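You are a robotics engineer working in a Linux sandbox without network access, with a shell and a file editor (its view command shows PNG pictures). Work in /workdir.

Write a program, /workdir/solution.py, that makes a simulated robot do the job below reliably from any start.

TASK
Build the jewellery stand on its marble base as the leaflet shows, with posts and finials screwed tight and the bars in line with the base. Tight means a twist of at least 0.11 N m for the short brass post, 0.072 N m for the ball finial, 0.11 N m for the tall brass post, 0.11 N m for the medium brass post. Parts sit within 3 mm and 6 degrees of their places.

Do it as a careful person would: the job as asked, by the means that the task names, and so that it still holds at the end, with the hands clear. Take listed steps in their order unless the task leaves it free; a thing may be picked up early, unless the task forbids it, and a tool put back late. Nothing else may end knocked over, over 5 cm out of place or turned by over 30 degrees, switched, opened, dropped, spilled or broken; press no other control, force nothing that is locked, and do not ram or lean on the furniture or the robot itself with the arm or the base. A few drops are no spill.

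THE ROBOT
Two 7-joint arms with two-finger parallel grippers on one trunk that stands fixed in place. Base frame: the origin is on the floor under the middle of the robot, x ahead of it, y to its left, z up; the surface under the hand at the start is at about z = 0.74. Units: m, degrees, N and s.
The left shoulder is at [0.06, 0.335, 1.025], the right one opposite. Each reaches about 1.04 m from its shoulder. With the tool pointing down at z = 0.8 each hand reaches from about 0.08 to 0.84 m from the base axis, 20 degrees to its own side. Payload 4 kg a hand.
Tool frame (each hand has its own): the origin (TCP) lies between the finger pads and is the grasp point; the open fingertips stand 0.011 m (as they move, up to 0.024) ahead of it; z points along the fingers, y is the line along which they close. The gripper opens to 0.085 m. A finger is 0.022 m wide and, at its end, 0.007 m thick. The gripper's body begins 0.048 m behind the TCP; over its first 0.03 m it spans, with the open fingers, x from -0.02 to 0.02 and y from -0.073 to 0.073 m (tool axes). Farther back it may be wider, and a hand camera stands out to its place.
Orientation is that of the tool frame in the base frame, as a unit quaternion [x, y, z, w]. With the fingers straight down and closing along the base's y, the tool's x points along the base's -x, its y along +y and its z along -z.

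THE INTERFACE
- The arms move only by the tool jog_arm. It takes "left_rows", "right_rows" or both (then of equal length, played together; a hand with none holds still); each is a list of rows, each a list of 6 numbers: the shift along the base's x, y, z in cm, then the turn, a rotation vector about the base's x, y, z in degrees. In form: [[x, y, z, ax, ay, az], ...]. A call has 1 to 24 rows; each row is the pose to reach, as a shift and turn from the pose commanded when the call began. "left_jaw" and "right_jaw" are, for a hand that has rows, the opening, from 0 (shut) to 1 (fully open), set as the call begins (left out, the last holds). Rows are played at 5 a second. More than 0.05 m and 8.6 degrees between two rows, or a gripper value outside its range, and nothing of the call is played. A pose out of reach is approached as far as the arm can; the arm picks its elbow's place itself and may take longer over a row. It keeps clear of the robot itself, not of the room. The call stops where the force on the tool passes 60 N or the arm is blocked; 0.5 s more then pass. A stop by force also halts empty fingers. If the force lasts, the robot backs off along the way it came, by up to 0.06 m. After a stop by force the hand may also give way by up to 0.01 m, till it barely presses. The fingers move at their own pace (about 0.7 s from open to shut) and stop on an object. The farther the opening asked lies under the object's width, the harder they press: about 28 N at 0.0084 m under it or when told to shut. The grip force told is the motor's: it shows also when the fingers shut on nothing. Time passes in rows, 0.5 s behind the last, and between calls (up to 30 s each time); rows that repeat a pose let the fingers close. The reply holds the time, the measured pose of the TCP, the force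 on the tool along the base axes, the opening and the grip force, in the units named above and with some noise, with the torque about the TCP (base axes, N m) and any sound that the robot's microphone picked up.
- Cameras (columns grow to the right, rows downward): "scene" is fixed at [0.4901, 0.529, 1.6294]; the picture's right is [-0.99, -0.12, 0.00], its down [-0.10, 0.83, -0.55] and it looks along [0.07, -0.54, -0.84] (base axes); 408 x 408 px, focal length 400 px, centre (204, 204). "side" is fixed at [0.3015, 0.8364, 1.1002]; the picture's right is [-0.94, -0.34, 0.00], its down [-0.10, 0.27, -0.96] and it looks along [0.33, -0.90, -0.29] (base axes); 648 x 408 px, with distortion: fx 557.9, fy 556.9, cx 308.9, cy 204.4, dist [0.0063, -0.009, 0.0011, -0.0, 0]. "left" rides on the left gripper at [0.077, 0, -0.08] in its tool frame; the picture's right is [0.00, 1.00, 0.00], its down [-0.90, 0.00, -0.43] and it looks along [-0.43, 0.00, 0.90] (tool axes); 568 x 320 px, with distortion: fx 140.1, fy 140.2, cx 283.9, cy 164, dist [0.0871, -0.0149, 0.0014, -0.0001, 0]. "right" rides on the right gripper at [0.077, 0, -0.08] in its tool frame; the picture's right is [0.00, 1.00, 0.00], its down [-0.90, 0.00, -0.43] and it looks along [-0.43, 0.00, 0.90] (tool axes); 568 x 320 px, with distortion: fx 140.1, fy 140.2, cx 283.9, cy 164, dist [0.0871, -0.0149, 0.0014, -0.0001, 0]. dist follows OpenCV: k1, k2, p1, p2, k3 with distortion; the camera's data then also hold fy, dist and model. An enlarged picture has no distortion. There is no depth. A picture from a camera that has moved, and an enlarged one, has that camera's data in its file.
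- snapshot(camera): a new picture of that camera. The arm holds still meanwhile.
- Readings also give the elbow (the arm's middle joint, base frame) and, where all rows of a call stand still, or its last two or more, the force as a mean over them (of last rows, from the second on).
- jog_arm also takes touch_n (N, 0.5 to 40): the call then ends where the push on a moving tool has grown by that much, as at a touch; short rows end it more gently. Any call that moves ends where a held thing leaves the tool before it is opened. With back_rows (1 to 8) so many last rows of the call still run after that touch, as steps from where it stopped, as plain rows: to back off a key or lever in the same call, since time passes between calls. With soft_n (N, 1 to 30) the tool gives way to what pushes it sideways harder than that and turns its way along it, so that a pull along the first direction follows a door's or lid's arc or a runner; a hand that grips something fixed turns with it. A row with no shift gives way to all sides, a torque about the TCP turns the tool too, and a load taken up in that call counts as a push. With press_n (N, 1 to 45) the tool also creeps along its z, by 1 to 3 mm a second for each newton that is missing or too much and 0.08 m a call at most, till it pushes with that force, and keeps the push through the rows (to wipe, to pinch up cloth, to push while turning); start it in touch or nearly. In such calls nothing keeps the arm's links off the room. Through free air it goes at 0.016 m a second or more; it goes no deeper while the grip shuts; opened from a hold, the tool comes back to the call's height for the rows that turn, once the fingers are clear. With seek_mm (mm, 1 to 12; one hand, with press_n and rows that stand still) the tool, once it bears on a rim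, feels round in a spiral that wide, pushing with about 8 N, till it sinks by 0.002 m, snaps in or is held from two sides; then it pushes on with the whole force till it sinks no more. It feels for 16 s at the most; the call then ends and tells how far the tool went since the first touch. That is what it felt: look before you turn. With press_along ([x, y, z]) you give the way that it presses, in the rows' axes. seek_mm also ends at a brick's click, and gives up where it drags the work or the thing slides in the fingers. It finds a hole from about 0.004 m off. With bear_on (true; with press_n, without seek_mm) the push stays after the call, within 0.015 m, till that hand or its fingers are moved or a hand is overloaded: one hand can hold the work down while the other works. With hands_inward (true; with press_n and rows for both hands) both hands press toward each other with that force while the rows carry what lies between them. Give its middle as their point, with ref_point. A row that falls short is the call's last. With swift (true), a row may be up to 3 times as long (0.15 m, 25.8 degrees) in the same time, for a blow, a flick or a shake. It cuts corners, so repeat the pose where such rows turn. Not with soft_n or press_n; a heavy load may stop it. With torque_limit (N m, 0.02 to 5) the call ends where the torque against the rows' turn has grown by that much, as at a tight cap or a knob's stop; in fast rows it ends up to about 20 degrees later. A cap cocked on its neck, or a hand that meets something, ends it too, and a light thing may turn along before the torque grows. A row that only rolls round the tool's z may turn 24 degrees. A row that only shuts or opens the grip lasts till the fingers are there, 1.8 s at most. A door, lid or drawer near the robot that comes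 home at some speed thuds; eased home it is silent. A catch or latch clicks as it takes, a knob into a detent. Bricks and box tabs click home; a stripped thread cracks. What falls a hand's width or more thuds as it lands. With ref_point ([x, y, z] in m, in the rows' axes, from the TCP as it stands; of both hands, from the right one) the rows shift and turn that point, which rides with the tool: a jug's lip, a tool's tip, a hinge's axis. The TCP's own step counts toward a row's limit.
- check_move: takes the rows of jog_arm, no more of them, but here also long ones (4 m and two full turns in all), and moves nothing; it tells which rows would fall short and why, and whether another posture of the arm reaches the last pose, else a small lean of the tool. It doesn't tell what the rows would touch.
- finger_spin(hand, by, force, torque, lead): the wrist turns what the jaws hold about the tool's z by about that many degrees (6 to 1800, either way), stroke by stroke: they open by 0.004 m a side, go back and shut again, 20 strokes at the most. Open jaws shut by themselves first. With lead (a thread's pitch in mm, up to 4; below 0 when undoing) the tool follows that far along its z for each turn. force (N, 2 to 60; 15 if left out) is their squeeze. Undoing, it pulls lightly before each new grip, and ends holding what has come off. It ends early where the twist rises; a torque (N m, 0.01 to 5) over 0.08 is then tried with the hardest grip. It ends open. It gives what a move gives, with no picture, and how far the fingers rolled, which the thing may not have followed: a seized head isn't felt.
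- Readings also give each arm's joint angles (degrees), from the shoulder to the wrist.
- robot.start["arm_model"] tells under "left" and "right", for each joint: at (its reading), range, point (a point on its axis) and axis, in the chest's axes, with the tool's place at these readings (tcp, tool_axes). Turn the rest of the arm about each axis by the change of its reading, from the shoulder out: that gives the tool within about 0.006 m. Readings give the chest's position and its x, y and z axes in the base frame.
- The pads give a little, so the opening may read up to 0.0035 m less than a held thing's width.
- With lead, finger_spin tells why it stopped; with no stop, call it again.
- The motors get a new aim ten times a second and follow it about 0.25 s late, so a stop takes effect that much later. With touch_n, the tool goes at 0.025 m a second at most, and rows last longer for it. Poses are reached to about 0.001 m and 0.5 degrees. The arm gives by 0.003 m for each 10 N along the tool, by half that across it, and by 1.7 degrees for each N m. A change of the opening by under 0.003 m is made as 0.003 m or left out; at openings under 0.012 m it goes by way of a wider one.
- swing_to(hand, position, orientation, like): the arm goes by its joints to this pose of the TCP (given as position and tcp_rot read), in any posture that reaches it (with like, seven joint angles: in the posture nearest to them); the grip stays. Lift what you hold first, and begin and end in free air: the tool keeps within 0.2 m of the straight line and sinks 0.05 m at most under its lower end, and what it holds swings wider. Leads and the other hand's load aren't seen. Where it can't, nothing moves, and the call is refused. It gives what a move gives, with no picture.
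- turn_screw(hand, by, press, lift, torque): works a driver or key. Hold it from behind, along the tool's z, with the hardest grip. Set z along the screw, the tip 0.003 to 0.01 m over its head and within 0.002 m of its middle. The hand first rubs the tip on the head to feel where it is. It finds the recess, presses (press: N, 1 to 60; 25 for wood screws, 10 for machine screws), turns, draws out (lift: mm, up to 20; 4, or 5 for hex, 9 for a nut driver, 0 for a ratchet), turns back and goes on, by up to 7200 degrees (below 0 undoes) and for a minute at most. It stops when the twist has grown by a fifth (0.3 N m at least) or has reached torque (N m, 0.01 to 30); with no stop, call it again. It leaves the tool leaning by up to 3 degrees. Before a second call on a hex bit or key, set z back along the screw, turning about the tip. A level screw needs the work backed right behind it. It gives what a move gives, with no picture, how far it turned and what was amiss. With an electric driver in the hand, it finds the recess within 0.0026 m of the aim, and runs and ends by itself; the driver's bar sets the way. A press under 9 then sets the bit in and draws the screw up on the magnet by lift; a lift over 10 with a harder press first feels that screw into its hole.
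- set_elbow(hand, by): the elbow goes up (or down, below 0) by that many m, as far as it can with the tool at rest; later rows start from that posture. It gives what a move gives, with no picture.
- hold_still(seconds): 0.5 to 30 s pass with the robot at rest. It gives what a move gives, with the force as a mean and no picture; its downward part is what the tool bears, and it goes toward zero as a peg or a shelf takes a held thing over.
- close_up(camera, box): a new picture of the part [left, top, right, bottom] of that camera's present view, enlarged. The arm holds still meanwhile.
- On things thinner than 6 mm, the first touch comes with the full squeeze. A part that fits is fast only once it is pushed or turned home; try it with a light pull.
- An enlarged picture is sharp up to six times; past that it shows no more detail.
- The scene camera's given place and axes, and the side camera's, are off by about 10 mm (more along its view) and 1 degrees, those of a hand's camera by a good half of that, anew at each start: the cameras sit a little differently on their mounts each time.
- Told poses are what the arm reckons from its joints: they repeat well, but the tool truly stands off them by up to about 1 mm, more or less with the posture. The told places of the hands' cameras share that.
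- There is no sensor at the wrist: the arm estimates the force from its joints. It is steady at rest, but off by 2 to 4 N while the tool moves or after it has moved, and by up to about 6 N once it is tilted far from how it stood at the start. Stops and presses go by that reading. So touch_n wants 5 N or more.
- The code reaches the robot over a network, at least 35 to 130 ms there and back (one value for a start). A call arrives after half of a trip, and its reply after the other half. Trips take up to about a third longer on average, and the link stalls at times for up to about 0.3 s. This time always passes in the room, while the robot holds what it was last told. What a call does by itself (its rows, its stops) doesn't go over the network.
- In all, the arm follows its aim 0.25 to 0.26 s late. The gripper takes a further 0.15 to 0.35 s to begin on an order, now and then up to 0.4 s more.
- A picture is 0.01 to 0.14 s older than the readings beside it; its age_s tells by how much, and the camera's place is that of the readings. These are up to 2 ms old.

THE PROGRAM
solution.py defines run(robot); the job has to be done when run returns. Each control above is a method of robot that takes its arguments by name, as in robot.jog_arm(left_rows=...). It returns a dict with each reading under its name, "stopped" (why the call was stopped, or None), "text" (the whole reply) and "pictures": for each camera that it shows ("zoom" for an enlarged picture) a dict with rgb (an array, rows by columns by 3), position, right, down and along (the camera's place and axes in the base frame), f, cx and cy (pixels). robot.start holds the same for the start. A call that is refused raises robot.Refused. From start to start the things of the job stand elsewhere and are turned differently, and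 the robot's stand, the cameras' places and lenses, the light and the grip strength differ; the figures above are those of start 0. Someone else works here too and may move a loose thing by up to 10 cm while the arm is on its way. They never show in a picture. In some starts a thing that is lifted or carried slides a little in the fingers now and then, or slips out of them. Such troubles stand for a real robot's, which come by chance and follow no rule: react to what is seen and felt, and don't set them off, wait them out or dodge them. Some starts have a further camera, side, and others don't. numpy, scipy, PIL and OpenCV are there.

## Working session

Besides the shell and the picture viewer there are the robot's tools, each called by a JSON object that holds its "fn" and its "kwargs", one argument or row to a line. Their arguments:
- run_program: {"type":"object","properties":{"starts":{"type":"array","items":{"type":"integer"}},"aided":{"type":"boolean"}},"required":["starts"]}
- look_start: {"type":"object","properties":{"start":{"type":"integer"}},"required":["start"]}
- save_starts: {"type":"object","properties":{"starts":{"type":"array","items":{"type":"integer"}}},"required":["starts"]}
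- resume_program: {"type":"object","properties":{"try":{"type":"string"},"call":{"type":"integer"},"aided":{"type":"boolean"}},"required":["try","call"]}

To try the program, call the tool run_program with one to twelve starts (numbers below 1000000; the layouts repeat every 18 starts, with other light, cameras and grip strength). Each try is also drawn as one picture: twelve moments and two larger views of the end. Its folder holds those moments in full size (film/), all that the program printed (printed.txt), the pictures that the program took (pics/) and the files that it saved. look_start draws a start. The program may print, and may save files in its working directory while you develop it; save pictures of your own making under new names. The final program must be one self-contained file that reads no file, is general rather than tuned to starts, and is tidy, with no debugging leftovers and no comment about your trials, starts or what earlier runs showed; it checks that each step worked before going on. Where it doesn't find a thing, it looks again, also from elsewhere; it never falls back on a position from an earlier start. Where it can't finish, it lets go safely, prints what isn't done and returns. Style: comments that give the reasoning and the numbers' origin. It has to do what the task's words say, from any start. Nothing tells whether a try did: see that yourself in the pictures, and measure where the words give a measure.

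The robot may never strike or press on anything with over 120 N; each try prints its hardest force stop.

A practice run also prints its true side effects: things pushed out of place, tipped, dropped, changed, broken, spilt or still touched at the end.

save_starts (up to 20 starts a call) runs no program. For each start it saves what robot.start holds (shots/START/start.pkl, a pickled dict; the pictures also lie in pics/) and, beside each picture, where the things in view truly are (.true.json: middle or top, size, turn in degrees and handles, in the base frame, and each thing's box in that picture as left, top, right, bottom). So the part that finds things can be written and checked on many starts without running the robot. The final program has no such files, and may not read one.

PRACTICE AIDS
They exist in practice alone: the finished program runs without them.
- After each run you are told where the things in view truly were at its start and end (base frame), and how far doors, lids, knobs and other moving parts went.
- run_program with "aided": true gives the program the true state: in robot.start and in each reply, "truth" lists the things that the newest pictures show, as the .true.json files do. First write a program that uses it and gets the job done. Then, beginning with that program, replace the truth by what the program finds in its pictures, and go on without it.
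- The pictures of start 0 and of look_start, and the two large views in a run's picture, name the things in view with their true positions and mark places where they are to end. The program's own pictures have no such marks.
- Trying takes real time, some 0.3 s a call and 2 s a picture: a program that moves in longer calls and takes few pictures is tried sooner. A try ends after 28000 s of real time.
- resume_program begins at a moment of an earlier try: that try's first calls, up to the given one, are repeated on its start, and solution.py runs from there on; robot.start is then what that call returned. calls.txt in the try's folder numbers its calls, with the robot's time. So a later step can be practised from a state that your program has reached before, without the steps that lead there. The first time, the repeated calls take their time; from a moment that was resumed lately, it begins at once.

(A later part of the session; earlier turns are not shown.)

```bash
cd /workdir && cat src/p3_motion.py
```

```text
# ---------------------------------------------------------------------------------------------
# Moving. A pose is [x, y, z, yaw, tilt, lean]. At yaw 0 a hand's camera is on the robot's side of
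# the fingers; tilt turns about the line along which they close and raises the camera's side.
# Yaw is not wrapped, since the wrist has less than one turn.
# ---------------------------------------------------------------------------------------------

TOUCH = 6  # N; the force reading is off by up to 4 N in motion
ELBOW_UP = [-22, 22, 0, 80, 0, 78, 22]  # an arm's joints at its parking place, by the arm model
ROOMY, TIGHT = 15 * MM, 2 * MM  # the clearance that is wanted, and the least that will do


def frames(poses):
    return (turned("ZYX", poses[..., 3:].reshape(-1, 3)) @ DOWN).reshape(*poses.shape[:-1], 3, 3)


def raised(poses, heights):
    return poses + np.multiply.outer(heights, np.r_[UP, 0, 0, 0])


def between(start, end, step, turn_step=7.7):
    """Evenly spaced poses after the start, up to the end; a row may turn 8.6 degrees."""
    change = end - start
    count = int(np.ceil(max(length(change[:3]) / step, np.abs(change[3:]).sum() / turn_step, 1)))
    return start + change * np.arange(1, count + 1)[:, None] / count


def holding(point, yaws, tilt, held):
    """The poses with these yaws that bring a point of the tool's frame to a point in the room."""
    poses = np.stack(np.broadcast_arrays(*point, yaws, tilt, 0), -1)
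    poses[..., :3] -= frames(poses) @ held
    return poses


def swung(poses, turn, about):
    """The poses, turned by rotation vectors about a point of the tool's frame."""
    axes = frames(poses)
    after = Rotation.from_rotvec(turn).as_matrix() @ axes
    angles = Rotation.from_matrix(after @ DOWN).as_euler("ZYX", degrees=True)
    return poses + np.concatenate([(axes - after) @ about, wrapped(angles - poses[..., 3:])], -1)


def fingertip(width):
    """How far the fingertips stand ahead of the TCP: 11 mm when open, more as their 57 mm links swing in."""
    return np.sqrt(0.05715 ** 2 - (width / 2 - 0.0054) ** 2) - 0.03247


def hand_boxes(width):
    """The corners of boxes round the hand, in the tool's frame, from the task's sizes and the gripper's linkage.

    The tips come first. The last five are the palm and, out of the camera's view, the wrist, plug, camera and mount.
    """
    half, tip = width / 2 / MM, fingertip(width) / MM
    finger = [(11, half, half + 7, tip - 16, tip), (14, half, half + 16, tip - 38, tip - 16),
              (14, half + 8, half + 24, tip - 38, tip - 28), (14, half + 8, half + 30, tip - 46, tip - 38),
              (20, half + 1, half + 14, -48, tip - 38), (14, half + 8, half + 34, -48, tip - 46),
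              (10, half + 20, max(half + 34, 58), -48, max(tip - 56, -47))]
    fingers = [block((-x, x), (side * inner, side * outer), z) for x, inner, outer, *z in finger for side in (-1, 1)]
    return np.array([*fingers, block((-20, 20), (-73, 73), (-90, -48)), block((-43, 43), (-43, 43), (-360, -90)),
                     block((-60, -37), (-18, 18), (-130, -93)), block((40, 108), (-20, 20), (-130, -75)),
                     block((0, 90), (-47, 47), (-175, -148))])


def box_gap(points, boxes):
    """How far points lie from the nearest of the boxes, each given by points that span it."""
    low, high, points = boxes.min(1), boxes.max(1), points[..., None, :]
    return length(np.maximum(np.maximum(low - points, points - high), 0)).min(-1)


class Room:
    """What a hand has to keep clear of: a level floor, and as much of the things as rises above it."""

    def __init__(self, things, floor=TRAY_FLOOR):
        points = np.vstack([np.empty((0, 3)), *(thing.cloud for thing in things)])
        self.floor, self.points = floor, points[points[:, 2] > floor + MM]
        self.slabs = [thing for thing in things if thing.shape in (MARBLE, LEAFLET) and thing.top > floor + MM]

    def clearance(self, poses, width, load=None):
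        """For each pose, the least gap round the hand and its load, up to ROOMY. The tips may reach the floor."""
        boxes = hand_boxes(width)
        corners = np.vstack([*boxes, *([load.cloud] if load else [])])
        gaps = []
        for pose in poses:
            axes = frames(pose)
            local = (self.points - pose[:3]) @ axes
            local = local[((local > corners.min(0) - ROOMY) & (local < corners.max(0) + ROOMY)).all(1)]
            outer = corners @ axes.T + pose[:3]
            apart = [box_gap(local, boxes), outer[16:, 2] - self.floor, *(slab.gap(outer) for slab in self.slabs)]
            if load:
                apart.append(box_gap((local - load.foot) @ load.turn, load.shape.cloud[None]))
            gaps.append(np.concatenate(apart).min(initial=ROOMY))
        return np.array(gaps)


class Hand:
    """An arm with its gripper and camera. load is what it holds, as a thing in the tool's frame."""

    def __init__(self, robot, side):
        self.robot, self.side, self.sign = robot, side, 1 if side == "left" else -1
        self.shoulder = np.array([0.06, 0.335 * self.sign, 1.025])
        self.parking = np.array([0.46, 0.5 * self.sign, 1.02, 180, 0, 0])  # out of the other hand's way
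        self.camera, self.lens, self.load = Camera(), robot.start["pictures"][side], None
        self.read(robot.start)
        self.mount_place = (self.lens["position"] - self.pose[:3]) @ self.axes
        self.mount_axes = self.axes.T @ np.array([self.lens[way] for way in ("right", "down", "along")]).T

    def read(self, reply):
        """Takes in the readings of a reply; returns why its call was stopped, if it was."""
        place = np.array(reply[self.side + "_position"])
        self.axes = Rotation.from_quat(reply[self.side + "_tcp_rot"]).as_matrix()
        self.width = reply[self.side + "_grip_width"]
        yaw, tilt, lean = Rotation.from_matrix(self.axes @ DOWN).as_euler("ZYX", degrees=True)
        self.joints = reply[self.side + "_joint angles"]
        by_wrist = azimuth(place - self.shoulder) + 180 - self.sign * self.joints[6]
        self.pose = np.r_[place, by_wrist + wrapped(yaw - by_wrist), tilt, lean]
        self.aim = place, self.axes  # the commanded pose, from which rows count
        return reply["stopped"]

    def carried(self):
        """The load as a thing in the room."""
        return self.load.at(self.pose[:3] + self.axes @ self.load.foot, self.axes @ self.load.turn)

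    def as_load(self, thing):
        """A thing of the room in the tool's frame."""
        return thing.at((thing.foot - self.pose[:3]) @ self.axes, self.axes.T @ thing.turn)

    def grips(self, shape):
        """Whether the fingers stand at this shape's width; the pads give by up to 3.5 mm."""
        return -4 * MM < self.width - shape.width < 2.5 * MM

    def reach(self, poses):
        """By how much poses lie within the arm's reach, in m, counting a degree as a mm.

        By the arm model, the wrist is 0.31 m behind the TCP; upper arm and forearm are 0.421 and 0.314 m and
        stretch to 0.722. The wrist bends by 117 and twists by 175 degrees, of which an elbow swung outward
        takes up to 25. It stays 0.25 m before the shoulders, so that the arm keeps off the trunk.
        """
        across, along = frames(poses)[..., 1], frames(poses)[..., 2]
        arm = poses[..., :3] - 0.3095 * along - self.shoulder
        stretch, heading = length(arm), np.radians(azimuth(arm))
        cosine = (stretch ** 2 + 0.3143 ** 2 - 0.4208 ** 2) / (2 * 0.3143 * stretch)  # of the angle at the wrist
        slope = np.arcsin(arm[..., 2] / stretch) - np.arccos(cosine.clip(-1, 1))
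        forearm = np.stack([np.cos(slope) * np.cos(heading), np.cos(slope) * np.sin(heading), np.sin(slope)], -1)
        hinge = np.cross(forearm, along)
        bend = np.degrees(np.arccos((forearm * along).sum(-1)))
        twist = np.degrees(np.arctan2((np.cross(hinge, across) * along).sum(-1), -(hinge * across).sum(-1)))
        rough = poses[..., 3] - azimuth(poses[..., :3] - self.shoulder) - 180
        angles = [112 - bend, bend - 25, 150 - np.abs(rough + wrapped(twist - rough))]  # a straight wrist would flip
        return np.min([0.718 - stretch, arm[..., 0] - 0.25, np.min(angles, 0) * MM], 0)

    def eased(self, poses):
        """Poses beyond the arm's stretch, leaned outward about the pads by up to 12 degrees to come within it."""
        arm = poses[..., :3] - 0.3095 * frames(poses)[..., 2] - self.shoulder
        angle = np.clip((length(arm) - 0.716) / 0.28, 0, 0.21)
        return swung(poses, unit(np.cross(arm, UP)) * angle[..., None], 0.018 * UP)

    def rows(self, poses):
        """Poses as rows of jog_arm."""
        turns_to = Rotation.from_matrix(frames(poses) @ self.aim[1].T).as_rotvec(degrees=True)
        return np.c_[(poses[:, :3] - self.aim[0]) * 100, turns_to].tolist()

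    def jog(self, rows, **options):
        """Plays rows and watches the load; returns why the call was stopped, if it was."""
        place = self.aim[0] + np.array(rows[-1][:3]) / 100
        axes = Rotation.from_rotvec(rows[-1][3:], degrees=True).as_matrix() @ self.aim[1]
        stopped = self.read(self.robot.jog_arm(**{self.side + "_rows": rows}, **options))
        # The arm misses each pose by up to 1 mm and 0.5 degrees, which must not be carried into the next move.
        shift, turn = place - self.pose[:3], Rotation.from_matrix(axes @ self.axes.T).as_rotvec()
        if not stopped and length(shift) < 1.5 * MM and length(turn) < np.radians(1):
            self.aim = self.pose[:3] + 0.7 * shift, Rotation.from_rotvec(0.7 * turn).as_matrix() @ self.axes
        if self.load and self.width < self.load.shape.width - 6 * MM:
            name, self.load = self.load.name, None
            raise Trouble(f"the {name} slipped out of the fingers")
        return stopped

    def move(self, pose, step=0.04, **options):
        """Goes straight toward a pose; returns why it was stopped, if it was."""
        pose, most = self.eased(pose), 21  # rows, so that a call turns by under 180 degrees
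        for _ in range(0, len(between(self.pose, pose, step)), most):
            stopped = self.jog(self.rows(between(self.pose, pose, step)[:most]), **options)
            if stopped:
                return stopped
        return None

    def is_at(self, pose, within):
        """Whether the hand is this near to a pose, counting a degree as 2 mm."""
        off = self.pose - self.eased(pose)
        return max(length(off[:3]), np.abs(off[3:]).max() * 2 * MM) < within

    @property
    def parked(self):
        return self.is_at(self.parking, 0.01)

    def go(self, pose, step=0.04, **options):
        """Goes straight to a pose. A stop gets further tries, since the force reading can mimic a touch."""
        for _ in range(3):
            stopped = self.move(pose, step, **options)
            if self.is_at(pose, 1.5 * MM if stopped else 3 * MM):
                return
        raise Trouble(f"the {self.side} hand fell short: {stopped or 'out of reach'}")

    def open_to(self, width):
        """Sets the opening; a row that stands still lasts till the fingers are there."""
        self.jog([[0] * 6], **{self.side + "_jaw": float(min(width / 0.085, 1))})

    def roll(self, degrees, sink=0):
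        """Turns the tool about its own axis, to a greater yaw, by the 24 degrees a row that a pure roll may."""
        last = np.r_[-100 * sink * UP, -degrees * self.axes[:, 2]]
        self.jog(np.linspace(0, last, int(abs(degrees) // 24) + 2)[1:].tolist())

    def routes(self, goal):
        """Ways to a pose, shortest first: straight, or up, back to a lane, across (slanting or not), and down."""
        def way(end):
            return [end, np.r_[end[:2], level, end[3:]], np.r_[min(end[0], lane), end[1], level, end[3:] * kept]]

        found = [[self.pose, goal]]
        for rise, lane, kept in product((0, 0.02, 0.045, 0.075, 0.11, 0.15, 0.2), (np.inf, 0.6, 0.52, 0.44),
                                        ([1, 1, 1], [1, 0, 0])):
            level = max(self.pose[2], goal[2]) + rise
            found.append(way(self.pose) + way(goal)[::-1])
        return [self.eased(route) for route in
                sorted(map(np.array, found), key=lambda route: length(np.diff(route[:, :3], axis=0)).sum())]

    def travel(self, goal, room):
        """Goes through free air to a pose, by the shortest way that has room, or else the roomiest."""
        ends = np.array([self.pose, self.eased(goal)])
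        at_ends, best = room.clearance(ends, self.width, self.load), (-np.inf, None)
        for route in self.routes(goal):
            poses = np.vstack([between(start, end, ROOMY) for start, end in zip(route, route[1:])])
            if self.reach(poses).min() < min(self.reach(ends).min(), 0) - 3 * MM:
                continue
            gaps = room.clearance(poses, self.width, self.load)
            # Where an end is cramped, the way has to open out from there.
            wanted = (at_ends + 0.15 * length(poses[:, None, :3] - ends[:, :3])).min(1).clip(max=ROOMY) - MM
            if gaps.min() > min(TIGHT, at_ends.min() - MM) and (gaps - wanted).min() > best[0]:
                best = (gaps - wanted).min(), route
            if best[0] >= 0:
                break
        if best[1] is None:
            raise Trouble(f"there is no clear way for the {self.side} hand")
        for pose in best[1][1:]:
            if not self.is_at(pose, 1.5 * MM):
                self.go(pose)

    def right_shoulder(self, room):
        """An arm whose upper part leans backward (joint 2 below zero) cannot reach across, and is swung round."""
        if self.joints[1] < 0:
            self.travel(self.parking, room)
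            place, turn = self.parking[:3].tolist(), Rotation.from_matrix(frames(self.parking)).as_quat().tolist()
            self.read(self.robot.swing_to(hand=self.side, position=place, orientation=turn, like=ELBOW_UP))

    def in_camera(self, local):
        """The tangents, rightward and downward, at which the camera sees points of the tool's frame."""
        seen = (local - self.mount_place) @ self.mount_axes
        return seen[..., :2] / np.maximum(seen[..., 2:], MM)

    def view(self, points, zoom=6, past_load=True):
        """A view that holds these points, enlarged by this much at the most; six is as far as pictures are sharp."""
        slopes = self.in_camera((np.atleast_2d(points) - self.pose[:3]) @ self.axes).clip(-1.3, 1.3)
        radii = length(slopes)[:, None] ** 2
        bulge = 1 + self.lens["dist"][0] * radii + self.lens["dist"][1] * radii ** 2
        pixels = slopes * bulge * self.lens["f"] + [self.lens["cx"], self.lens["cy"]]
        size = np.array(self.lens["rgb"].shape[1::-1])
        half = size / 2 * np.clip((np.ptp(pixels, axis=0) / size).max() + 0.05, 1 / zoom, 0.9)
        middle = np.clip((pixels.min(0) + pixels.max(0)) / 2, half, size - half)
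        reply = self.robot.close_up(camera=self.side, box=np.r_[middle - half, middle + half].round(2).tolist())
        blinds = [*(hand_boxes(self.width)[:-4] @ self.axes.T + self.pose[:3])]
        if past_load and self.load:
            blinds += self.carried().hulls()
        return View(self.camera, reply["pictures"]["zoom"], blinds)

    def lookouts(self, thing, near, room, variety):
        """Two poses near this one from which the camera sees a thing past the fingers, from well apart."""
        steps = np.array(list(product((0, 25, 50, 75), (0, -35, 35, -60, 60), (0, 25, 50)))) * MM
        poses = self.eased(np.vstack([near + np.c_[steps @ turned("z", near[3] + turn).T, 0 * steps + [turn, 0, 0]]
                                      for turn in (0, -30, 30, -75, 75)]))
        sights = thing.middle - poses[:, :3] - frames(poses) @ self.mount_place
        local = np.einsum("pi,pij->pj", sights, frames(poses))
        along = np.linspace(0.3, 1, 20)[:, None]
        rays = self.mount_place + along[..., None] * local
        beside = box_gap(rays, hand_boxes(self.width)[:-4])
        if self.load:
            beside = np.minimum(beside, self.load.gap(rays))
        usable = (beside / along).min(0) > min(thing.shape.high[0] + 3 * MM, 12 * MM)
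        usable &= (np.abs(self.in_camera(rays[-1])[:, 1]) < 0.8) & (self.reach(poses) > 0)
        usable[usable] = room.clearance(poses[usable], self.width, self.load) > 6 * MM
        if usable.sum() < 2:
            raise Trouble(f"the {self.side} hand has no clear view of the {thing.name}")
        sights, poses = unit(sights[usable]), poses[usable]
        # Thirty degrees between the views fix the depth well, and 15 from the vertical part a post from
        # its collar; each such degree is worth 15 mm of way.
        slant = np.degrees(np.arccos(-sights[:, 2])).clip(max=15) + variety * CHANCE.uniform(0, 15, len(poses))
        worth = (np.degrees(np.arccos((sights @ sights.T).clip(max=1))).clip(max=30) + slant + slant[:, None]) * 15 * MM
        for start, end, weight in ((near, poses[:, None], 1), (poses[:, None], poses, 1), (poses, near, 2)):
            worth = worth - weight * length((end - start) * [1, 1, 1, 2 * MM, 0, 0])
        return poses[list(np.unravel_index(worth.argmax(), worth.shape))]
```

```bash
cd /workdir && head -n 370 src/p4_job.py
```

```text
# ---------------------------------------------------------------------------------------------
# Gripping
# ---------------------------------------------------------------------------------------------

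PLAY = 10 * MM  # the fingers open by this much more than a part's width; the parts lie close together
FIRST_TURN = 45  # degrees by which a thread is started before the part is let go


def upright_tilt(axis):
    """The hand's tilt that stands a held part's axis, given in the tool's frame, upright."""
    return np.degrees(np.arctan2(axis[0], -axis[2]))


def hovering(pose, thing, width):
    """The pose, raised till the fingertips are well above the thing."""
    return raised(pose, max(thing.top + 0.017 - (hand_boxes(width)[0] @ frames(pose)[2]).min() - pose[2], 0.02))


class Grip:
    """A way to hold a part: the hand's tilt, and its shift along a bar or along a part that lies.

    For a part that lies, also: the hand's yaw against the part's axis (flip), its roll round that
    axis, and whether the part is then to be stood up or only laid elsewhere.
    """

    def __init__(self, part, tilt=0, shift=0, flip=0, roll=0, stand=False):
        def drop(tilt):
            """How far the pad's lowest corner, 11 mm from its middle line, is below the point of contact."""
            return self.bite * np.cos(np.radians(tilt)) + 11 * MM * abs(np.sin(np.radians(tilt)))

        self.part, self.tilt, self.shift, self.flip, self.roll, shape = part, tilt, shift, flip, roll, part.shape
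        self.bite, self.last_tilt, self.slack, self.stand = shape.bite, tilt, 0, stand
        if not part.upright:
            lowest = drop(tilt) + (shape.width / 2 + 12 * MM) * abs(np.sin(np.radians(roll)))
            self.bite -= max(lowest + 1.5 * MM - shape.width / 2, 0) / np.cos(np.radians(tilt))
            needed = upright_tilt(part.turn[:, 2] @ turned("ZY", [self.yaws(part)[0], tilt]) @ DOWN)
            # A squat part rights itself from a few degrees, which spares the hand as much of its tilt.
            spared = np.sign(needed) * np.clip(abs(needed) - 40, 0, 9 * (shape.height < 2.5 * shape.width))
            self.slack = spared if stand else upright_tilt(turned("ZY", [-flip, shape.lying[0]])[:, 2] @ DOWN)
            self.last_tilt = needed - self.slack
        axial = shift * (shape in POSTS.values())
        self.height = max(shape.waist if part.upright else shape.balance + axial, shape.tips + drop(self.last_tilt))
        self.contact = UP * (fingertip(shape.width) - self.bite) + (shift - axial) * turned("y", -tilt)[:, 0]
        if shape in POSTS.values():  # it touches along a line, which runs deeper into a slanting pad
            self.bite += 5.5 * MM * abs(np.tan(np.radians(tilt)))

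    def yaws(self, thing):
        """The yaws that hold the part when it is posed like this thing: a bar across, a round thing any way."""
        if not thing.upright:
            return azimuth(thing.turn[:, 2]) + self.flip + np.array([-360, 0, 360])
        return wrapped(thing.yaw, 180) + np.arange(-90, 451, 180) if thing.shape is BAR else np.arange(-90, 451, 15)

    def picking(self, yaws):
        """The poses that hold the part where it is."""
        poses = holding(self.part.placed(UP * self.height), yaws, self.tilt, self.contact)
        return swung(poses, self.part.turn[:, 2] * np.radians(self.roll), self.contact)

    def placing(self, seat, yaws):
        """The poses that hold the part at a seat."""
        return holding(seat.placed(UP * self.height), yaws, self.last_tilt, self.contact)

    def is_sound(self):
        """Whether the pads lie well over the part's middle line, and the part stays off the palm and the camera."""
        pose, shape = self.picking(self.yaws(self.part))[0], self.part.shape
        palm = box_gap((self.part.cloud - pose[:3]) @ frames(pose), hand_boxes(shape.width)[-5:]).min()
        beside = (self.height - shape.height) * abs(np.sin(np.radians(self.last_tilt)))
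        return self.bite > 2 * MM and beside < 4 * MM and palm > 5 * MM and abs(self.last_tilt) < 85

    def cost(self):
        """What the grip is charged in clearance: 0.2 mm for a degree or a mm of shift, and more for a shallow bite."""
        slant = max(abs(self.last_tilt) - 55, 0) if self.stand else abs(self.tilt) + abs(self.roll)
        return 0.2 * (slant * MM + abs(self.shift)) + 3 * max(5 * MM - self.bite, 0)


def grips_for(part, seat):
    """The grips to consider, best first."""
    shape, along = part.shape, np.zeros(1)
    if shape is BAR:  # held far out, it would pivot where it meets its post, so that is only for moving it aside
        along = np.array([0, -10, 10, -20, 20] + [-30, 30, -38, 38] * int(seat.bottom < MARBLE_TOP)) * MM
    elif shape in POSTS.values() and not part.upright:
        along = np.array([0, -2, 2, -4, 4]) / 7 * shape.balance
    if part.upright:
        grips = [Grip(part, *way) for way in product(range(-30, 31, 6), along)]
    elif seat.upright:
        grips = [Grip(part, *way, stand=True) for way in product(range(-42, 63, 4), along[::2], (0, 180))]
    elif shape is FINIAL:  # a ball that only has to get away can be taken from any side
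        grips = [Grip(part, *way) for way in product((0, -15, 15), (0, -5 * MM, 5 * MM), range(0, 360, 15))]
    else:
        grips = [Grip(part, *way) for way in product(range(-24, 25, 12), along, (0, 180), range(-12, 13, 6))]
    return sorted(filter(Grip.is_sound, grips), key=Grip.cost)


def room_for(hand, poses, room, width):
    """For each pose, the clearance on the way down to it; below zero if the arm cannot keep its attitude there."""
    gaps = np.full(len(poses), -1.0)
    within = np.minimum(hand.reach(poses), hand.reach(raised(poses, SPIGOT + 5 * MM))) > 4 * MM
    if within.any():
        way = [hand.eased(raised(poses[within], lift)) for lift in (0, 0.02, 0.045)]
        gaps[within] = np.min([room.clearance(level, width) for level in way], 0)
    return gaps


# ---------------------------------------------------------------------------------------------
# The job
# ---------------------------------------------------------------------------------------------

ATTEMPTS = 6  # at each step


def three(name, shape, colour):
    return [Thing(name, shape, colour) for _ in range(3)]


class Job:
    """What is known of the things, and the work on them. Lists of parts run from left to right as they are to end."""

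    def __init__(self, robot):
        self.robot, self.hands = robot, [Hand(robot, side) for side in ("left", "right")]
        # The last two arise where a picture leaves a fit nothing to go on.
        self.setbacks = Trouble, robot.Refused, ValueError, cv2.error
        self.collars, self.bars = three("collar", COLLAR, "brass"), three("bar", BAR, "walnut")
        self.posts = [Thing(f"{size} post", shape, "brass") for size, shape in POSTS.items()]
        self.finials = three("finial", FINIAL, "brass")
        self.cones = [Thing(f"{colour} cone", CONE, colour) for colour in CONE_COLOURS]
        self.pot, self.lid = Thing("pot", POT, "pink"), Thing("lid", LID, "pink")
        self.parts = [*self.collars, *self.posts, *self.bars, *self.finials, *self.cones, self.pot, self.lid]
        self.studs, self.pegs = three("stud", STUD, "brass"), three("peg", PEG, "brass")
        self.ring, self.marble = Thing("ring", RING, "brass"), Thing("marble", MARBLE, "white")
        self.fixtures, self.tray_pins, self.mounted, self.tight, self.calibrated = [], [], [], set(), False
        self.variety = 0  # once a step has failed twice, chance has a say in the choice of views and grips
        self.held = self.origin = None  # the part in a hand, and the pose in which that hand took it
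        self.sighted = None  # how that part last seemed to sit in the hand
        self.due = None  # the part that is being mounted, and its seat

    def things(self, *but):
        """What is known to stand in the room."""
        known = [self.marble, *self.fixtures, *self.tray_pins, *self.studs, *self.pegs, self.ring, *self.parts]
        return [thing for thing in known if thing.foot is not None and thing not in (self.held, *but)]

    def travel(self, hand, goal):
        """Takes a hand to a pose, once the other one has made way."""
        room = Room(self.things())
        for other in self.hands:
            if other is not hand and not other.parked:
                other.travel(other.parking, room)
        hand.right_shoulder(room)
        hand.travel(goal, room)

    # --- Looking

    def overview(self, again):
        """Views of the table from above the tallest post, in two rows; looking again, from other places too."""
        # The hand's x and tilt, and the x looked at; together they take in what the arms can reach of the table.
        rows = [(0.63, 12, 0.72), (0.5, 20, 0.62)] + [(0.42, 0, 0.46)] * again
        views = []
        for hand in self.hands:
            sides = np.array([0.45, 0.27, 0.09]) + 0.05 * again * np.array([2, 1, -1])
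            for index, (x, tilt, aim) in enumerate(rows):
                for y in hand.sign * sides[::-1 if index % 2 else 1]:
                    self.travel(hand, np.array([x, y, 1.0, 180, tilt, 0]))
                    views.append(hand.view([aim, y, TABLE], 1.8))
        return views

    def calibrate(self, hand, overview):
        """Finds how the hand's camera sits, from the overview and from close views of the marble from all round."""
        aim = self.marble.foot + 0.05 * unit((hand.shoulder - self.marble.foot) * [1, 1, 0])
        views = []
        for twist, height, tilt in zip(range(45, 316, 45), (20, 18, 24, 20, 24, 18, 22), (-15, 0, 0, 20, 0, 0, 0)):
            sight = np.array([-0.3, 0, 1]) * height / 100  # a line of sight that passes the fingers
            self.travel(hand, holding(aim, azimuth(aim - hand.shoulder) + twist, tilt, hand.mount_place + sight))
            views.append(hand.view(aim, 3))
        if not calibrate(hand.camera, views + [view for view in overview if view.camera is hand.camera], self.marble):
            raise Trouble(f"the {hand.side} camera's views of the marble do not agree")
        return views

    def move_marble(self, found):
        """Takes the marble's new place, and moves what it bears along with it."""
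        turn = found.turn @ self.marble.turn.T
        for part in self.mounted:
            part.foot, part.turn = found.foot + turn @ (part.foot - self.marble.foot), turn @ part.turn
        self.marble.foot, self.marble.turn = found.foot, found.turn
        for pin, place in zip([*self.studs, *self.pegs, self.ring], [*STUDS, *PEGS, RING_PLACE]):
            pin.foot = found.placed(place)

    def settle_marble(self, views, least):
        """Checks the marble's place by the brass on it, and takes over a change of at least this much."""
        built = [*self.studs, *self.pegs, self.ring, *self.mounted]
        pieces = [(hull - self.marble.foot) @ self.marble.turn
                  for thing in built if thing.colour == "brass" for hull in thing.hulls()]
        brass = Thing("brass", Shape(*pieces), "brass", self.marble.foot, self.marble.turn)
        confirmed, shown = fit(brass, views, shifts([4 * MM, 0, 0], [0, 4 * MM, 0]) + turns(0.03 * UP),
                               [thing for thing in built if thing.colour != "brass"], (9, 6, 4, 2, 1))
        if share(confirmed, shown) < CONFIRMED:
            return False
        if length(brass.placed(STUDS) - self.marble.placed(STUDS)).max() > least:
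            self.move_marble(brass)
        return True

    def place_marble(self, views):
        """Finds the marble, unless it is where it was: by its outline to 8 mm, and then by its brass."""
        if self.calibrated and self.settle_marble(views, 2.5 * MM):
            return
        found = find_marble(views)
        if not found:
            raise Trouble("the marble base is not to be seen")
        self.move_marble(found)
        if not self.calibrated:
            close = [view for hand in self.hands[::-1] for view in self.calibrate(hand, views)]
            self.move_marble(find_marble(views) or found)
            views, self.calibrated = close, True
        if not self.settle_marble(views, 0):
            raise Trouble("the marble's pins are not to be seen")

    def place_parts(self, views, again):
        """Finds the loose parts. Of like parts, each is taken to be the one nearest to where it last was."""
        lost = [part for part in self.parts if part not in self.mounted]
        built = [*self.studs, *self.pegs, self.ring, *self.mounted]
        due, seat = self.due or (None, None)
        # What shows at the seat of the part that is due is judged last, as a part standing on that seat.
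        seats = [seat] if seat and not again else []
        found = find_parts(views, lost, built + seats, [self.marble, *self.fixtures])
        # The kit lies in order: brass from left to right, and the bars from near to far.
        found.sort(key=lambda thing: thing.foot[0] if thing.shape is BAR else -thing.foot[1])
        pairs = [(part, thing) for part, thing in product(lost, found) if part.is_like(thing)]
        pairs.sort(key=lambda pair: 1 if pair[0].foot is None else length(pair[0].foot - pair[1].foot))
        for part, thing in pairs:
            if part in lost and thing in found:
                part.foot, part.turn = thing.foot, thing.turn
                lost.remove(part)
                found.remove(thing)
        # If that has led to trouble twice, the seat is first searched from elsewhere for a part that leans there.
        if due in lost and (again or not self.variety):
            if share(*fit(seat.copy(), views, shifts(*2 * MM * np.eye(3)), built)) > CONFIRMED:
                due.foot, due.turn = seat.foot, seat.turn
                lost.remove(due)
        # A part that was seen before and is not due yet may be hidden for now; it is looked at when its turn comes.
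        if any(not again or part is due or part.foot is None for part in lost):
            raise Trouble("not to be seen: " + ", ".join(part.name for part in lost))
        if not self.tray_pins:
            self.tray_pins = [Thing("pin", TRAY_PIN, "dark", part.foot) for part in self.posts + self.finials]

    def survey(self):
        """Finds everything anew; what is missed is looked for again from other places."""
        views = []
        for again in (False, True):
            views += self.overview(again)
            try:
                self.place_marble(views)
                self.fixtures = find_fixtures(views, self.marble)
                return self.place_parts(views, again)
            except Trouble:
                if again:
                    raise

    def close_views(self, hand, thing, near, points):
        """Two views of a thing's points from near a pose, where the arm has the error that it will work with."""
        views = []
        for pose in hand.lookouts(thing, near, Room(self.things()), self.variety):
            self.travel(hand, pose)
            views.append(hand.view(points))
        return views

    def look_at(self, hand, thing, near, *but, loose=False):
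        """Refines a thing's place from close by."""
        views = self.close_views(hand, thing, near, thing.cloud)
        seen, confirmed, shown = refine(thing, views, self.things(thing, self.marble, *self.tray_pins, *but), loose)
        if share(confirmed, shown) < CONFIRMED or (confirmed < CONFIRMED / 2 * shown).any():
            raise Trouble(f"the {thing.name} is not where it was expected")
        # Heights are seen to 2 mm only, so the known one is kept unless it is clearly wrong.
        rise = seen.bottom - thing.bottom
        thing.foot, thing.turn = seen.foot - UP * rise * (abs(rise) < 3 * MM), seen.turn

    def look_at_load(self, hand):
        """The load as it seems to sit in the tool's frame, if it shows clearly.

        Flat pads let it slide and pivot only in their plane.
        """
        seen, (x, y, z) = hand.carried(), hand.axes.T
        view = hand.view(seen.cloud, past_load=False)
        ways = shifts(2 * MM * x, 0.5 * MM * y, 2 * MM * z) + turns(0.05 * y)
        confirmed, shown = fit(seen, [view], ways, self.things(self.marble, *self.tray_pins))
        return hand.as_load(seen) if confirmed[0] > 0.88 * max(shown[0], 80) else None

    def follow_load(self, hand):
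        """Takes over a slide in the fingers. One view tells a change to 2 mm, and a place less well."""
        before, now = self.sighted, self.look_at_load(hand)
        if before and now and length(slid := (now.foot - before.foot) * [1, 0, 1]) > 2.5 * MM:
            hand.load = hand.load.at(hand.load.foot + slid, now.turn @ before.turn.T @ hand.load.turn)
            self.sighted = now

    # --- Handling

    def plan(self, part, seat):
        """The hand, the grip, and the yaws at the part and at its seat that leave the most room, if any will do."""
        rooms = [Room(self.things(part), floor) for floor in np.minimum([part.bottom, seat.bottom], MARBLE_TOP)]
        width, best = part.shape.width + PLAY, (-np.inf,)
        for grip, hand in product(grips_for(part, seat), self.hands):
            cost = grip.cost() + self.variety * CHANCE.uniform(0, 4 * MM)
            cost += 2 * MM * (hand.sign * (part.foot - self.marble.foot)[1] < 0)  # the hand from the other side
            if best[0] >= ROOMY - cost - MM:
                continue
            here, there = grip.yaws(part), grip.yaws(seat)
            picking = room_for(hand, grip.picking(here), rooms[0], width)
            placing = room_for(hand, grip.placing(seat, there), rooms[1], width) if picking.max() > TIGHT else 0 * there
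            if part.shape.thread and seat.bottom > MARBLE_TOP:  # it has to be turned there, too
                placing = np.min([np.roll(placing, shift) for shift in range(FIRST_TURN // 15 + 1)], 0)
            gaps = np.minimum(picking[:, None], placing)
            turning = np.abs(here[:, None] - there) + np.abs(here[:, None] - hand.pose[3]) / 2
            turning = turning + self.variety * CHANCE.uniform(0, 400, turning.shape)
            # The tighter end counts most; 200 degrees of turning weigh as much as a mm of clearance.
            worth = gaps + 0.1 * (picking[:, None] + placing - 2 * ROOMY) - cost - turning / 200 * MM
            worth[gaps <= TIGHT] = -np.inf
            pick, place = np.unravel_index(worth.argmax(), worth.shape)
            best = max(best, (worth.max(), hand, grip, here[pick], there[place]), key=lambda plan: plan[0])
        return best[1:]

    def pick_up(self, hand, grip, yaw):
        """Grips a part, checks its width, notes how it sits in the fingers, and lifts it off its pin."""
        part = grip.part
        pose = grip.picking(min(grip.yaws(part), key=lambda each: abs(each - yaw)))
        self.travel(hand, hovering(pose, part, hand.width))
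        hand.go(raised(pose, 4 * MM), touch_n=TOUCH)
        hand.go(pose)
        hand.open_to(0)
        if not hand.grips(part.shape):
            raise Trouble(f"the fingers did not meet the {part.name}")
        self.held, self.origin, hand.load = part, pose, hand.as_load(part)
        # The fingers have drawn the part to their middle.
        hand.load.foot = hand.load.foot - [0, hand.load.placed(UP * grip.height)[1], 0]
        self.sighted = self.look_at_load(hand)
        hand.go(raised(pose, 0.03), 0.015)

    def lower(self, hand, seat, yaw, slack=0):
        """The pose that has the load at a seat."""
        return holding(seat.foot, yaw, upright_tilt(hand.load.turn[:, 2]) - slack, hand.load.foot)

    def let_go(self, hand, place):
        """Leaves the load at a place, and lifts the fingers clear of it."""
        part, self.held, hand.load = self.held, None, None
        part.foot, part.turn = place.foot, place.turn
        hand.open_to(part.shape.width + PLAY)
        hand.go(hovering(hand.pose, part, hand.width), 0.02)

    def set_down(self, hand, pose, place):
        """Lowers the load onto a level place, which this pose brings it to."""
        self.travel(hand, raised(pose, 0.03))
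        for _ in range(2):
            if hand.pose[2] > pose[2] + 2 * MM:
                hand.move(raised(pose, -3 * MM), touch_n=TOUCH)
        self.let_go(hand, place)

    def free_spots(self, part, turn):
        """The part, turned so, on the freest few places before the marble, where both hands reach."""
        points = grid(self.marble.foot * [1, 1, 0] + [-0.14, 0, TABLE], (0.02, 0.16), 0.02).reshape(-1, 3)
        spots = [part.resting(turn, point) for point in points]
        low = np.array([spot.cloud[::5] * [1, 1, 0] for spot in spots]) + UP * (TABLE + 5 * MM)
        free = np.min([thing.gap(low).min(1) for thing in self.things(part)], 0).clip(max=0.07)
        order = np.argsort(0.1 * length(points - part.foot) - free)
        return [spots[index] for index in order if free[index] > 0.025][::6]

    def put_away(self, hand):
        """Sets the load on a free spot, as it stood or lay when it was taken; for want of one, where it was."""
        part, room = self.held, Room(self.things(), TABLE)
        for spot in self.free_spots(part, part.turn):
            pose = self.origin + np.r_[spot.foot - part.foot, 0, 0, 0]
            if room_for(hand, pose[None], room, part.shape.width + PLAY)[0] > TIGHT:
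                return self.set_down(hand, pose, spot)
        return self.set_down(hand, self.origin, part)

    def way_up(self, part):
```

```bash
cd /workdir && tail -n +371 src/p4_job.py
```

```text
        """A free spot on which the part can be stood, if there is one."""
        return next((spot for spot in self.free_spots(part, self.marble.turn)[:3] if self.plan(part, spot)), None)

    def stopover(self, part):
        """A free spot for a fresh grip on a part: standing if possible, else lying so that it can be stood up."""
        # A post falls over if it is stood up 7 degrees out of true, so it is first laid where nothing can prop it.
        nearest = min(thing.gap(part.cloud).min() for thing in self.things(part))
        propped = nearest < 6 * MM or part.bottom > TABLE + 2 * MM
        if (part.upright or not (propped and part in self.posts)) and (spot := self.way_up(part)):
            return spot
        for heading in () if part.upright else (90, -90, 135, -135, 45, -45, 0, 180):
            for spot in self.free_spots(part, turned("ZY", [heading, part.shape.lying[0]]))[:2]:
                if self.plan(part, spot) and self.way_up(spot):
                    return spot
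        return None

    def has_moved(self, hand, part, pose):
        """Looks at a loose part from above a pose; true if it is so far off that a plan has to be made anew."""
        before = part.cloud
        self.look_at(hand, part, hovering(pose, part, hand.width), loose=True)
        return length(part.cloud - before).max() > 6 * MM

    def take(self, part, goal, set_down=True):
        """Picks a part up for a goal, unless it has moved; returns the hand and its yaw for the goal."""
        hand, grip, yaw, last_yaw = self.plan(part, goal)
        hand.open_to(part.shape.width + PLAY)
        if self.has_moved(hand, part, grip.picking(yaw)):
            return None
        self.pick_up(hand, grip, yaw)
        if set_down:
            self.set_down(hand, self.lower(hand, goal, last_yaw, grip.slack), goal)
        return hand, last_yaw

    def make_room(self, part):
        """Takes away the nearest loose neighbour of a part that no hand can take, if a close look bears that out."""
        if self.has_moved(self.hands[int(part.foot[1] < 0)], part, holding(part.middle, 180, 0, 0 * UP)):
            return
        gaps = {other: other.gap(part.cloud).min() for other in self.parts if other not in (part, *self.mounted)}
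        for other in sorted(gaps, key=gaps.get):
            if gaps[other] < 0.06 and (spot := self.way_up(other)):
                self.take(other, spot)
                return
        raise Trouble(f"no hand can take the {part.name} from where it is")

    def fetch(self, part, seat=None):
        """Takes a part up for a seat, by way of free spots if need be, and returns the hand and its yaw for the seat.

        Without a seat, the part is only stood up.
        """
        for _ in range(10):
            if part.upright and not seat:
                return None
            if part.upright and self.plan(part, seat):
                if taken := self.take(part, seat, set_down=False):
                    return taken
            elif spot := self.stopover(part):
                self.take(part, spot)
            else:
                self.make_room(part)
        raise Trouble(f"the {part.name} cannot be got hold of")

    def thread_holds(self, hand, yaw):
        """Starts the load's thread and tries it with a light pull; the marble would lift at 14 N."""
        hand.jog(hand.rows(self.lower(hand, hand.carried(), yaw - np.linspace(0, FIRST_TURN, 7)[1:])))
        level = hand.pose[2]
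        hand.move(raised(hand.pose, 3.5 * MM), touch_n=TOUCH)
        return hand.pose[2] - level < 1.7 * MM

    def seat(self, part, onto, rise):
        """The part as it comes to rest on another thing, which is this far below it once any thread is turned home."""
        return part.at(onto.foot + UP * (rise + part.shape.thread * MM), self.marble.turn)

    def insert(self, hand, onto, rise, yaw):
        """Lowers the load onto a pin or into a ring, by sight and then by feel. Returns whether it belongs there."""
        def short():
            return hand.carried().foot[2] - seat.foot[2]

        part, seat = self.held, self.seat(self.held, onto, rise)
        there = [thing for thing in self.things(self.marble) if length((thing.foot - seat.foot)[:2]) < 0.01]
        entry = max(thing.top for thing in there) - seat.foot[2]
        for attempt in range(4):
            self.look_at(hand, onto, raised(self.lower(hand, seat, yaw), entry + 0.015), *self.posts)
            seat = self.seat(part, onto, rise)
            self.travel(hand, raised(self.lower(hand, seat, yaw), entry + 0.015))
            self.follow_load(hand)
            pose = self.lower(hand, seat, yaw)
            hand.go(raised(pose, entry + 5 * MM), touch_n=TOUCH)
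            for _ in range(2):  # the force reading can mimic a touch
                if not hand.move(raised(pose, -5 * MM), touch_n=TOUCH) or short() < 1.5 * MM:
                    break
            # A part that is halfway down its pin is on it; a thread is known by its hold alone.
            if attempt and short() > (-2.5 * MM if part.shape.thread else entry / 2):
                hand.jog([[0] * 6] * 3, press_n=10, seek_mm=5, press_along=[0, 0, -1])
            too_deep = short() < -2.5 * MM
            if self.thread_holds(hand, yaw) if part.shape.thread else short() < entry / 2:
                return True
            hand.go(raised(hand.pose, entry + 0.015 - short()), 0.02)
            if too_deep and part.shape is FINIAL:
                return False
        raise Trouble(f"the {part.name} does not go onto the {onto.name}")

    def sits(self, part, seat):
        """Whether the part, as last seen, is at its seat. Its pin leaves it 1.5 mm of play; the rest is for the eye."""
        return part.upright and length(part.foot - seat.foot) < 4 * MM

    def mount(self, part, onto, rise=0):
        """Brings a part to its seat. Returns False, with the part put away, if its thread does not take there."""
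        if part in self.mounted:
            return True
        self.due = part, self.seat(part, onto, rise)
        if self.sits(*self.due):
            hand = self.hands[int(part.foot[1] < 0)]
            near = hovering(holding(part.foot, 180, 0, 0 * UP), part, hand.width)
        else:
            hand, yaw = self.fetch(*self.due)
            if not self.insert(hand, onto, rise, yaw):
                self.put_away(hand)
                return False
            self.let_go(hand, self.seat(part, onto, rise))
            near = hand.pose
        self.look_at(hand, part, near)
        if not self.sits(part, self.seat(part, onto, rise)):
            raise Trouble(f"the {part.name} does not sit on the {onto.name}")
        self.mounted.append(part)
        self.due = None
        return True

    # --- Screwing

    def stroke_for(self, part, level):
        """The hand that can turn a part down to a level by the longest strokes, and the yaws between which it can."""
        room, yaws, found = Room(self.things(part), MARBLE_TOP), np.arange(-90, 451, 5), []
        poses = raised(Grip(part).picking(yaws), level - part.foot[2])
        # A ball can be turned with the hand leaning by 3 degrees, which adds 15 mm of reach; a post cannot.
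        gain = 15 * MM * (part.shape is FINIAL)
        for hand in self.hands:
            free = hand.reach(raised(poses, part.shape.thread * MM)) > 3 * MM - gain
            free &= hand.reach(hand.eased(poses)) > 0
            for lift in (0, 0.02, 0.045):
                free[free] = room.clearance(hand.eased(raised(poses, lift))[free], part.shape.width + PLAY) > 6 * MM
            for arc in ndimage.find_objects(ndimage.label(free)[0]):
                first, last = yaws[arc][[-1, 0]]
                found.append((first - last + 30 * (not hand.parked), hand, first, last))
        if not found or max(found, key=lambda arc: arc[0])[0] < 90:
            raise Trouble(f"no hand has room to turn the {part.name}")
        return max(found, key=lambda arc: arc[0])[1:]

    def straddle(self, hand, part, yaw):
        """Sets the open fingers round a mounted part, on its axis."""
        width, grip = part.shape.width + PLAY, Grip(part)
        hand.open_to(width)
        self.look_at(hand, part, hovering(grip.picking(yaw), part, width))
        pose = grip.picking(yaw)
        self.travel(hand, hovering(pose, part, width))
        hand.go(raised(pose, 4 * MM), touch_n=TOUCH)
        hand.go(pose)
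        return pose

    def is_tight(self, hand, torques, **options):
        """Twists what the fingers straddle; true once it resists with one of these torques."""
        start = hand.pose.copy()
        for torque in torques:
            stopped = hand.read(self.robot.finger_spin(hand=hand.side, by=40, lead=1.0, torque=torque, **options))
            hand.go(start)
            if stopped and "torque asked" in stopped:
                return True
        return False

    def screw(self, part, level, torques, **options):
        """Turns a part down its thread in strokes, as far as it is still above a level, and proves it tight."""
        hand, first, last = self.stroke_for(part, level)
        pose = self.straddle(hand, part, first)
        degrees = round(360 * (part.foot[2] - level) / MM)
        for _ in range(6):
            strokes = int(np.ceil(degrees / (first - last)))
            for _ in range(strokes):
                hand.open_to(0)
                if not hand.grips(part.shape):
                    raise Trouble(f"the fingers did not meet the {part.name}")
                sink = np.clip(part.foot[2] - level, 0, degrees / strokes / 360 * MM)
                hand.roll(-degrees / strokes, sink)
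                pose, part.foot = raised(pose, -sink), part.foot - UP * sink
                hand.open_to(part.shape.width + PLAY)
                hand.roll(max(first - hand.pose[3] - 8, 1))  # the rest of the way back also centres the hand again
                hand.go(pose)
            if self.is_tight(hand, torques, **options):
                self.tight.add(part)
                return hand.go(hovering(pose, part, hand.width), 0.02)
            degrees = 120  # the pads have slipped
        raise Trouble(f"the {part.name} does not come tight")

    def look_at_bar(self, bar, finial):
        """Finds by how many degrees a mounted bar is out of line with the marble."""
        hand, yaw, _ = self.stroke_for(finial, finial.foot[2])
        near, fits = hovering(Grip(finial).picking(yaw), finial, hand.width), []
        views = self.close_views(hand, bar, near, bar.placed(lathe((55, 0), (55, 20))))
        for yaw in range(-80, 90, 16):
            seen = bar.at(bar.foot, turned("z", self.marble.yaw + yaw))
            counts = fit(seen, views, shifts(*MM * np.eye(3)) + turns(0.2 * UP), self.things(bar, self.marble))
            fits.append((share(*counts), seen.turn))
        best, turn = max(fits, key=lambda each: each[0])
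        if best < CONFIRMED:
            raise Trouble("the bar is not to be seen on its post")
        bar.turn = turn
        return wrapped(bar.yaw - self.marble.yaw, 180)

    def turn_bar(self, bar, skew):
        """Pinches a bar beside its finial, so that the pads turn it to this many degrees from the marble's line."""
        width, room, found = 0.07, Room(self.things(bar), MARBLE_TOP), []
        aim = bar.at(bar.foot, turned("z", self.marble.yaw + skew))
        for hand, side, tilt in product(self.hands, (-1, 1), (0, -8, 8, -16, 16)):
            grip = Grip(aim, tilt, side * 26 * MM)
            poses = grip.picking(grip.yaws(aim))
            found += [(gap - 3 * MM * hand.parked - 0.2 * MM * abs(tilt), hand, pose)
                      for gap, pose in zip(room_for(hand, poses, room, width), poses) if gap > TIGHT]
        if not found:
            raise Trouble("no hand has room to turn the bar")
        _, hand, pose = max(found, key=lambda way: way[0])
        hand.open_to(width)
        self.travel(hand, raised(pose, 0.06))
        hand.go(pose, touch_n=TOUCH)
        hand.open_to(BAR.width - 2 * MM)
        hand.open_to(BAR.width + PLAY)
        bar.turn = aim.turn
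        hand.go(raised(pose, 0.06), 0.02)

    # --- The leaflet's steps

    def fit_post(self, post, collar):
        self.mount(post, collar, COLLAR.height)
        # 0.11 N m is asked for; on the smooth shaft the pads slip at about 0.15.
        self.screw(post, collar.top, (0.135, 0.118))

    def fit_bar(self, bar, post):
        self.mount(bar, post, post.shape.height - SPIGOT)

    def fit_finial(self, index):
        """The finials look alike; they are tried in the order in which they came."""
        post = self.posts[index]
        end = Thing("post's end", SPIGOT_END, "brass", post.foot + UP * (post.shape.height - SPIGOT_END.height))
        # A finial whose thread does not take on this post is put back, and the next loose one is tried.
        loose = [place for place, finial in enumerate(self.finials) if finial not in self.mounted]
        for _ in self.finials:
            if self.mount(self.finials[index], end):
                return self.secure(index)
            for place, other in zip(loose, loose[1:]):
                self.finials[place], self.finials[other] = self.finials[other], self.finials[place]
        raise Trouble(f"no finial's thread takes on the {post.name}")

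    def secure(self, index):
        """Tightening a finial drags its bar round, and turning that back loosens the finial: both, till both hold."""
        post, bar, finial, lead = self.posts[index], self.bars[index], self.finials[index], 0
        for again in range(6):
            if finial not in self.tight:
                # 0.072 N m is asked for; on the ball the pads slip at about 0.2.
                self.screw(finial, post.top - SPIGOT_END.height, (0.15, 0.15, 0.1), force=60)
            skew = self.look_at_bar(bar, finial)
            if abs(skew) < 3:  # half of what the task allows
                return
            # If tightening anew has dragged the bar again, it is set back past the line by as much.
            lead = np.clip(lead - skew, 0, 10) if again else 0
            self.tight.discard(finial)
            self.turn_bar(bar, lead)
        raise Trouble(f"the bar on the {post.name} does not stay in line")

    def stand_up(self):
        """Parts that lie are stood up first, while no post is in the way of a slanting hand."""
        for part in self.parts:
            self.fetch(part)

    def steps(self):
        """The leaflet's steps in their order, each with its name."""
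        sides = ("left", "middle", "right")
        # A lower post goes first, so that the hand's camera can sweep over it.
        rising = np.argsort([post.shape.height for post in self.posts])
        yield "finding the parts and standing them up", self.stand_up
        for side, collar, stud in zip(sides, self.collars, self.studs):
            yield f"the {side} collar", partial(self.mount, collar, stud)
        for index in rising:
            yield f"the {self.posts[index].name}, tight", partial(self.fit_post, self.posts[index], self.collars[index])
        for side, bar, post in zip(sides, self.bars, self.posts):
            yield f"the {side} bar", partial(self.fit_bar, bar, post)
        for index in rising:
            yield f"the {sides[index]} finial, tight and with its bar in line", partial(self.fit_finial, index)
        for cone, peg in zip(self.cones, self.pegs):
            yield f"the {cone.name}", partial(self.mount, cone, peg)
        yield "the pot", partial(self.mount, self.pot, self.ring)
        yield "the lid", partial(self.mount, self.lid, self.pot, POT.height - LID_PLUG)
        for index in (2, 1, 0):
            yield f"the last check of the {sides[index]} bar", partial(self.secure, index)
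        yield "taking the hands away", self.park

    def park(self):
        for hand in self.hands:
            self.travel(hand, hand.parking)

    def free_hands(self):
        """After a trouble: puts a load away, opens the fingers and lifts them."""
        for hand in self.hands:
            if hand.load:
                level = hand.pose[2]
                hand.move(raised(hand.pose, 0.025), touch_n=10)
                if hand.pose[2] > level + 5 * MM:  # else a thread has taken it
                    with suppress(Trouble):
                        self.put_away(hand)
            if hand.load:  # it is left on whatever is under it
                hand.move(raised(hand.pose, TABLE - hand.carried().bottom), touch_n=TOUCH)
                self.let_go(hand, hand.carried())
            elif not hand.parked:
                if hand.width < 0.08:
                    hand.open_to(hand.width + PLAY)
                hand.move(raised(hand.pose, 0.04), 0.02)
        self.held = None

    def do(self, step):
        """Does a step; after a trouble it frees the hands, finds everything anew and tries again."""
        for attempt in range(ATTEMPTS):
            self.variety = int(attempt > 1)
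            try:
                if attempt:
                    self.free_hands()
                if attempt or not self.calibrated:
                    self.survey()
                step()
                return True
            except self.setbacks as trouble:
                print(f"Trouble: {trouble}.")
        return False


def run(robot):
    job = Job(robot)
    steps = list(job.steps())
    while steps and job.do(steps[0][1]):
        steps.pop(0)
    if not steps:
        print("The stand is built.")
        return
    print("Not done: " + "; ".join(name for name, _ in steps) + ".")
    for leave in (job.free_hands, job.park):
        with suppress(*job.setbacks):
            leave()
```

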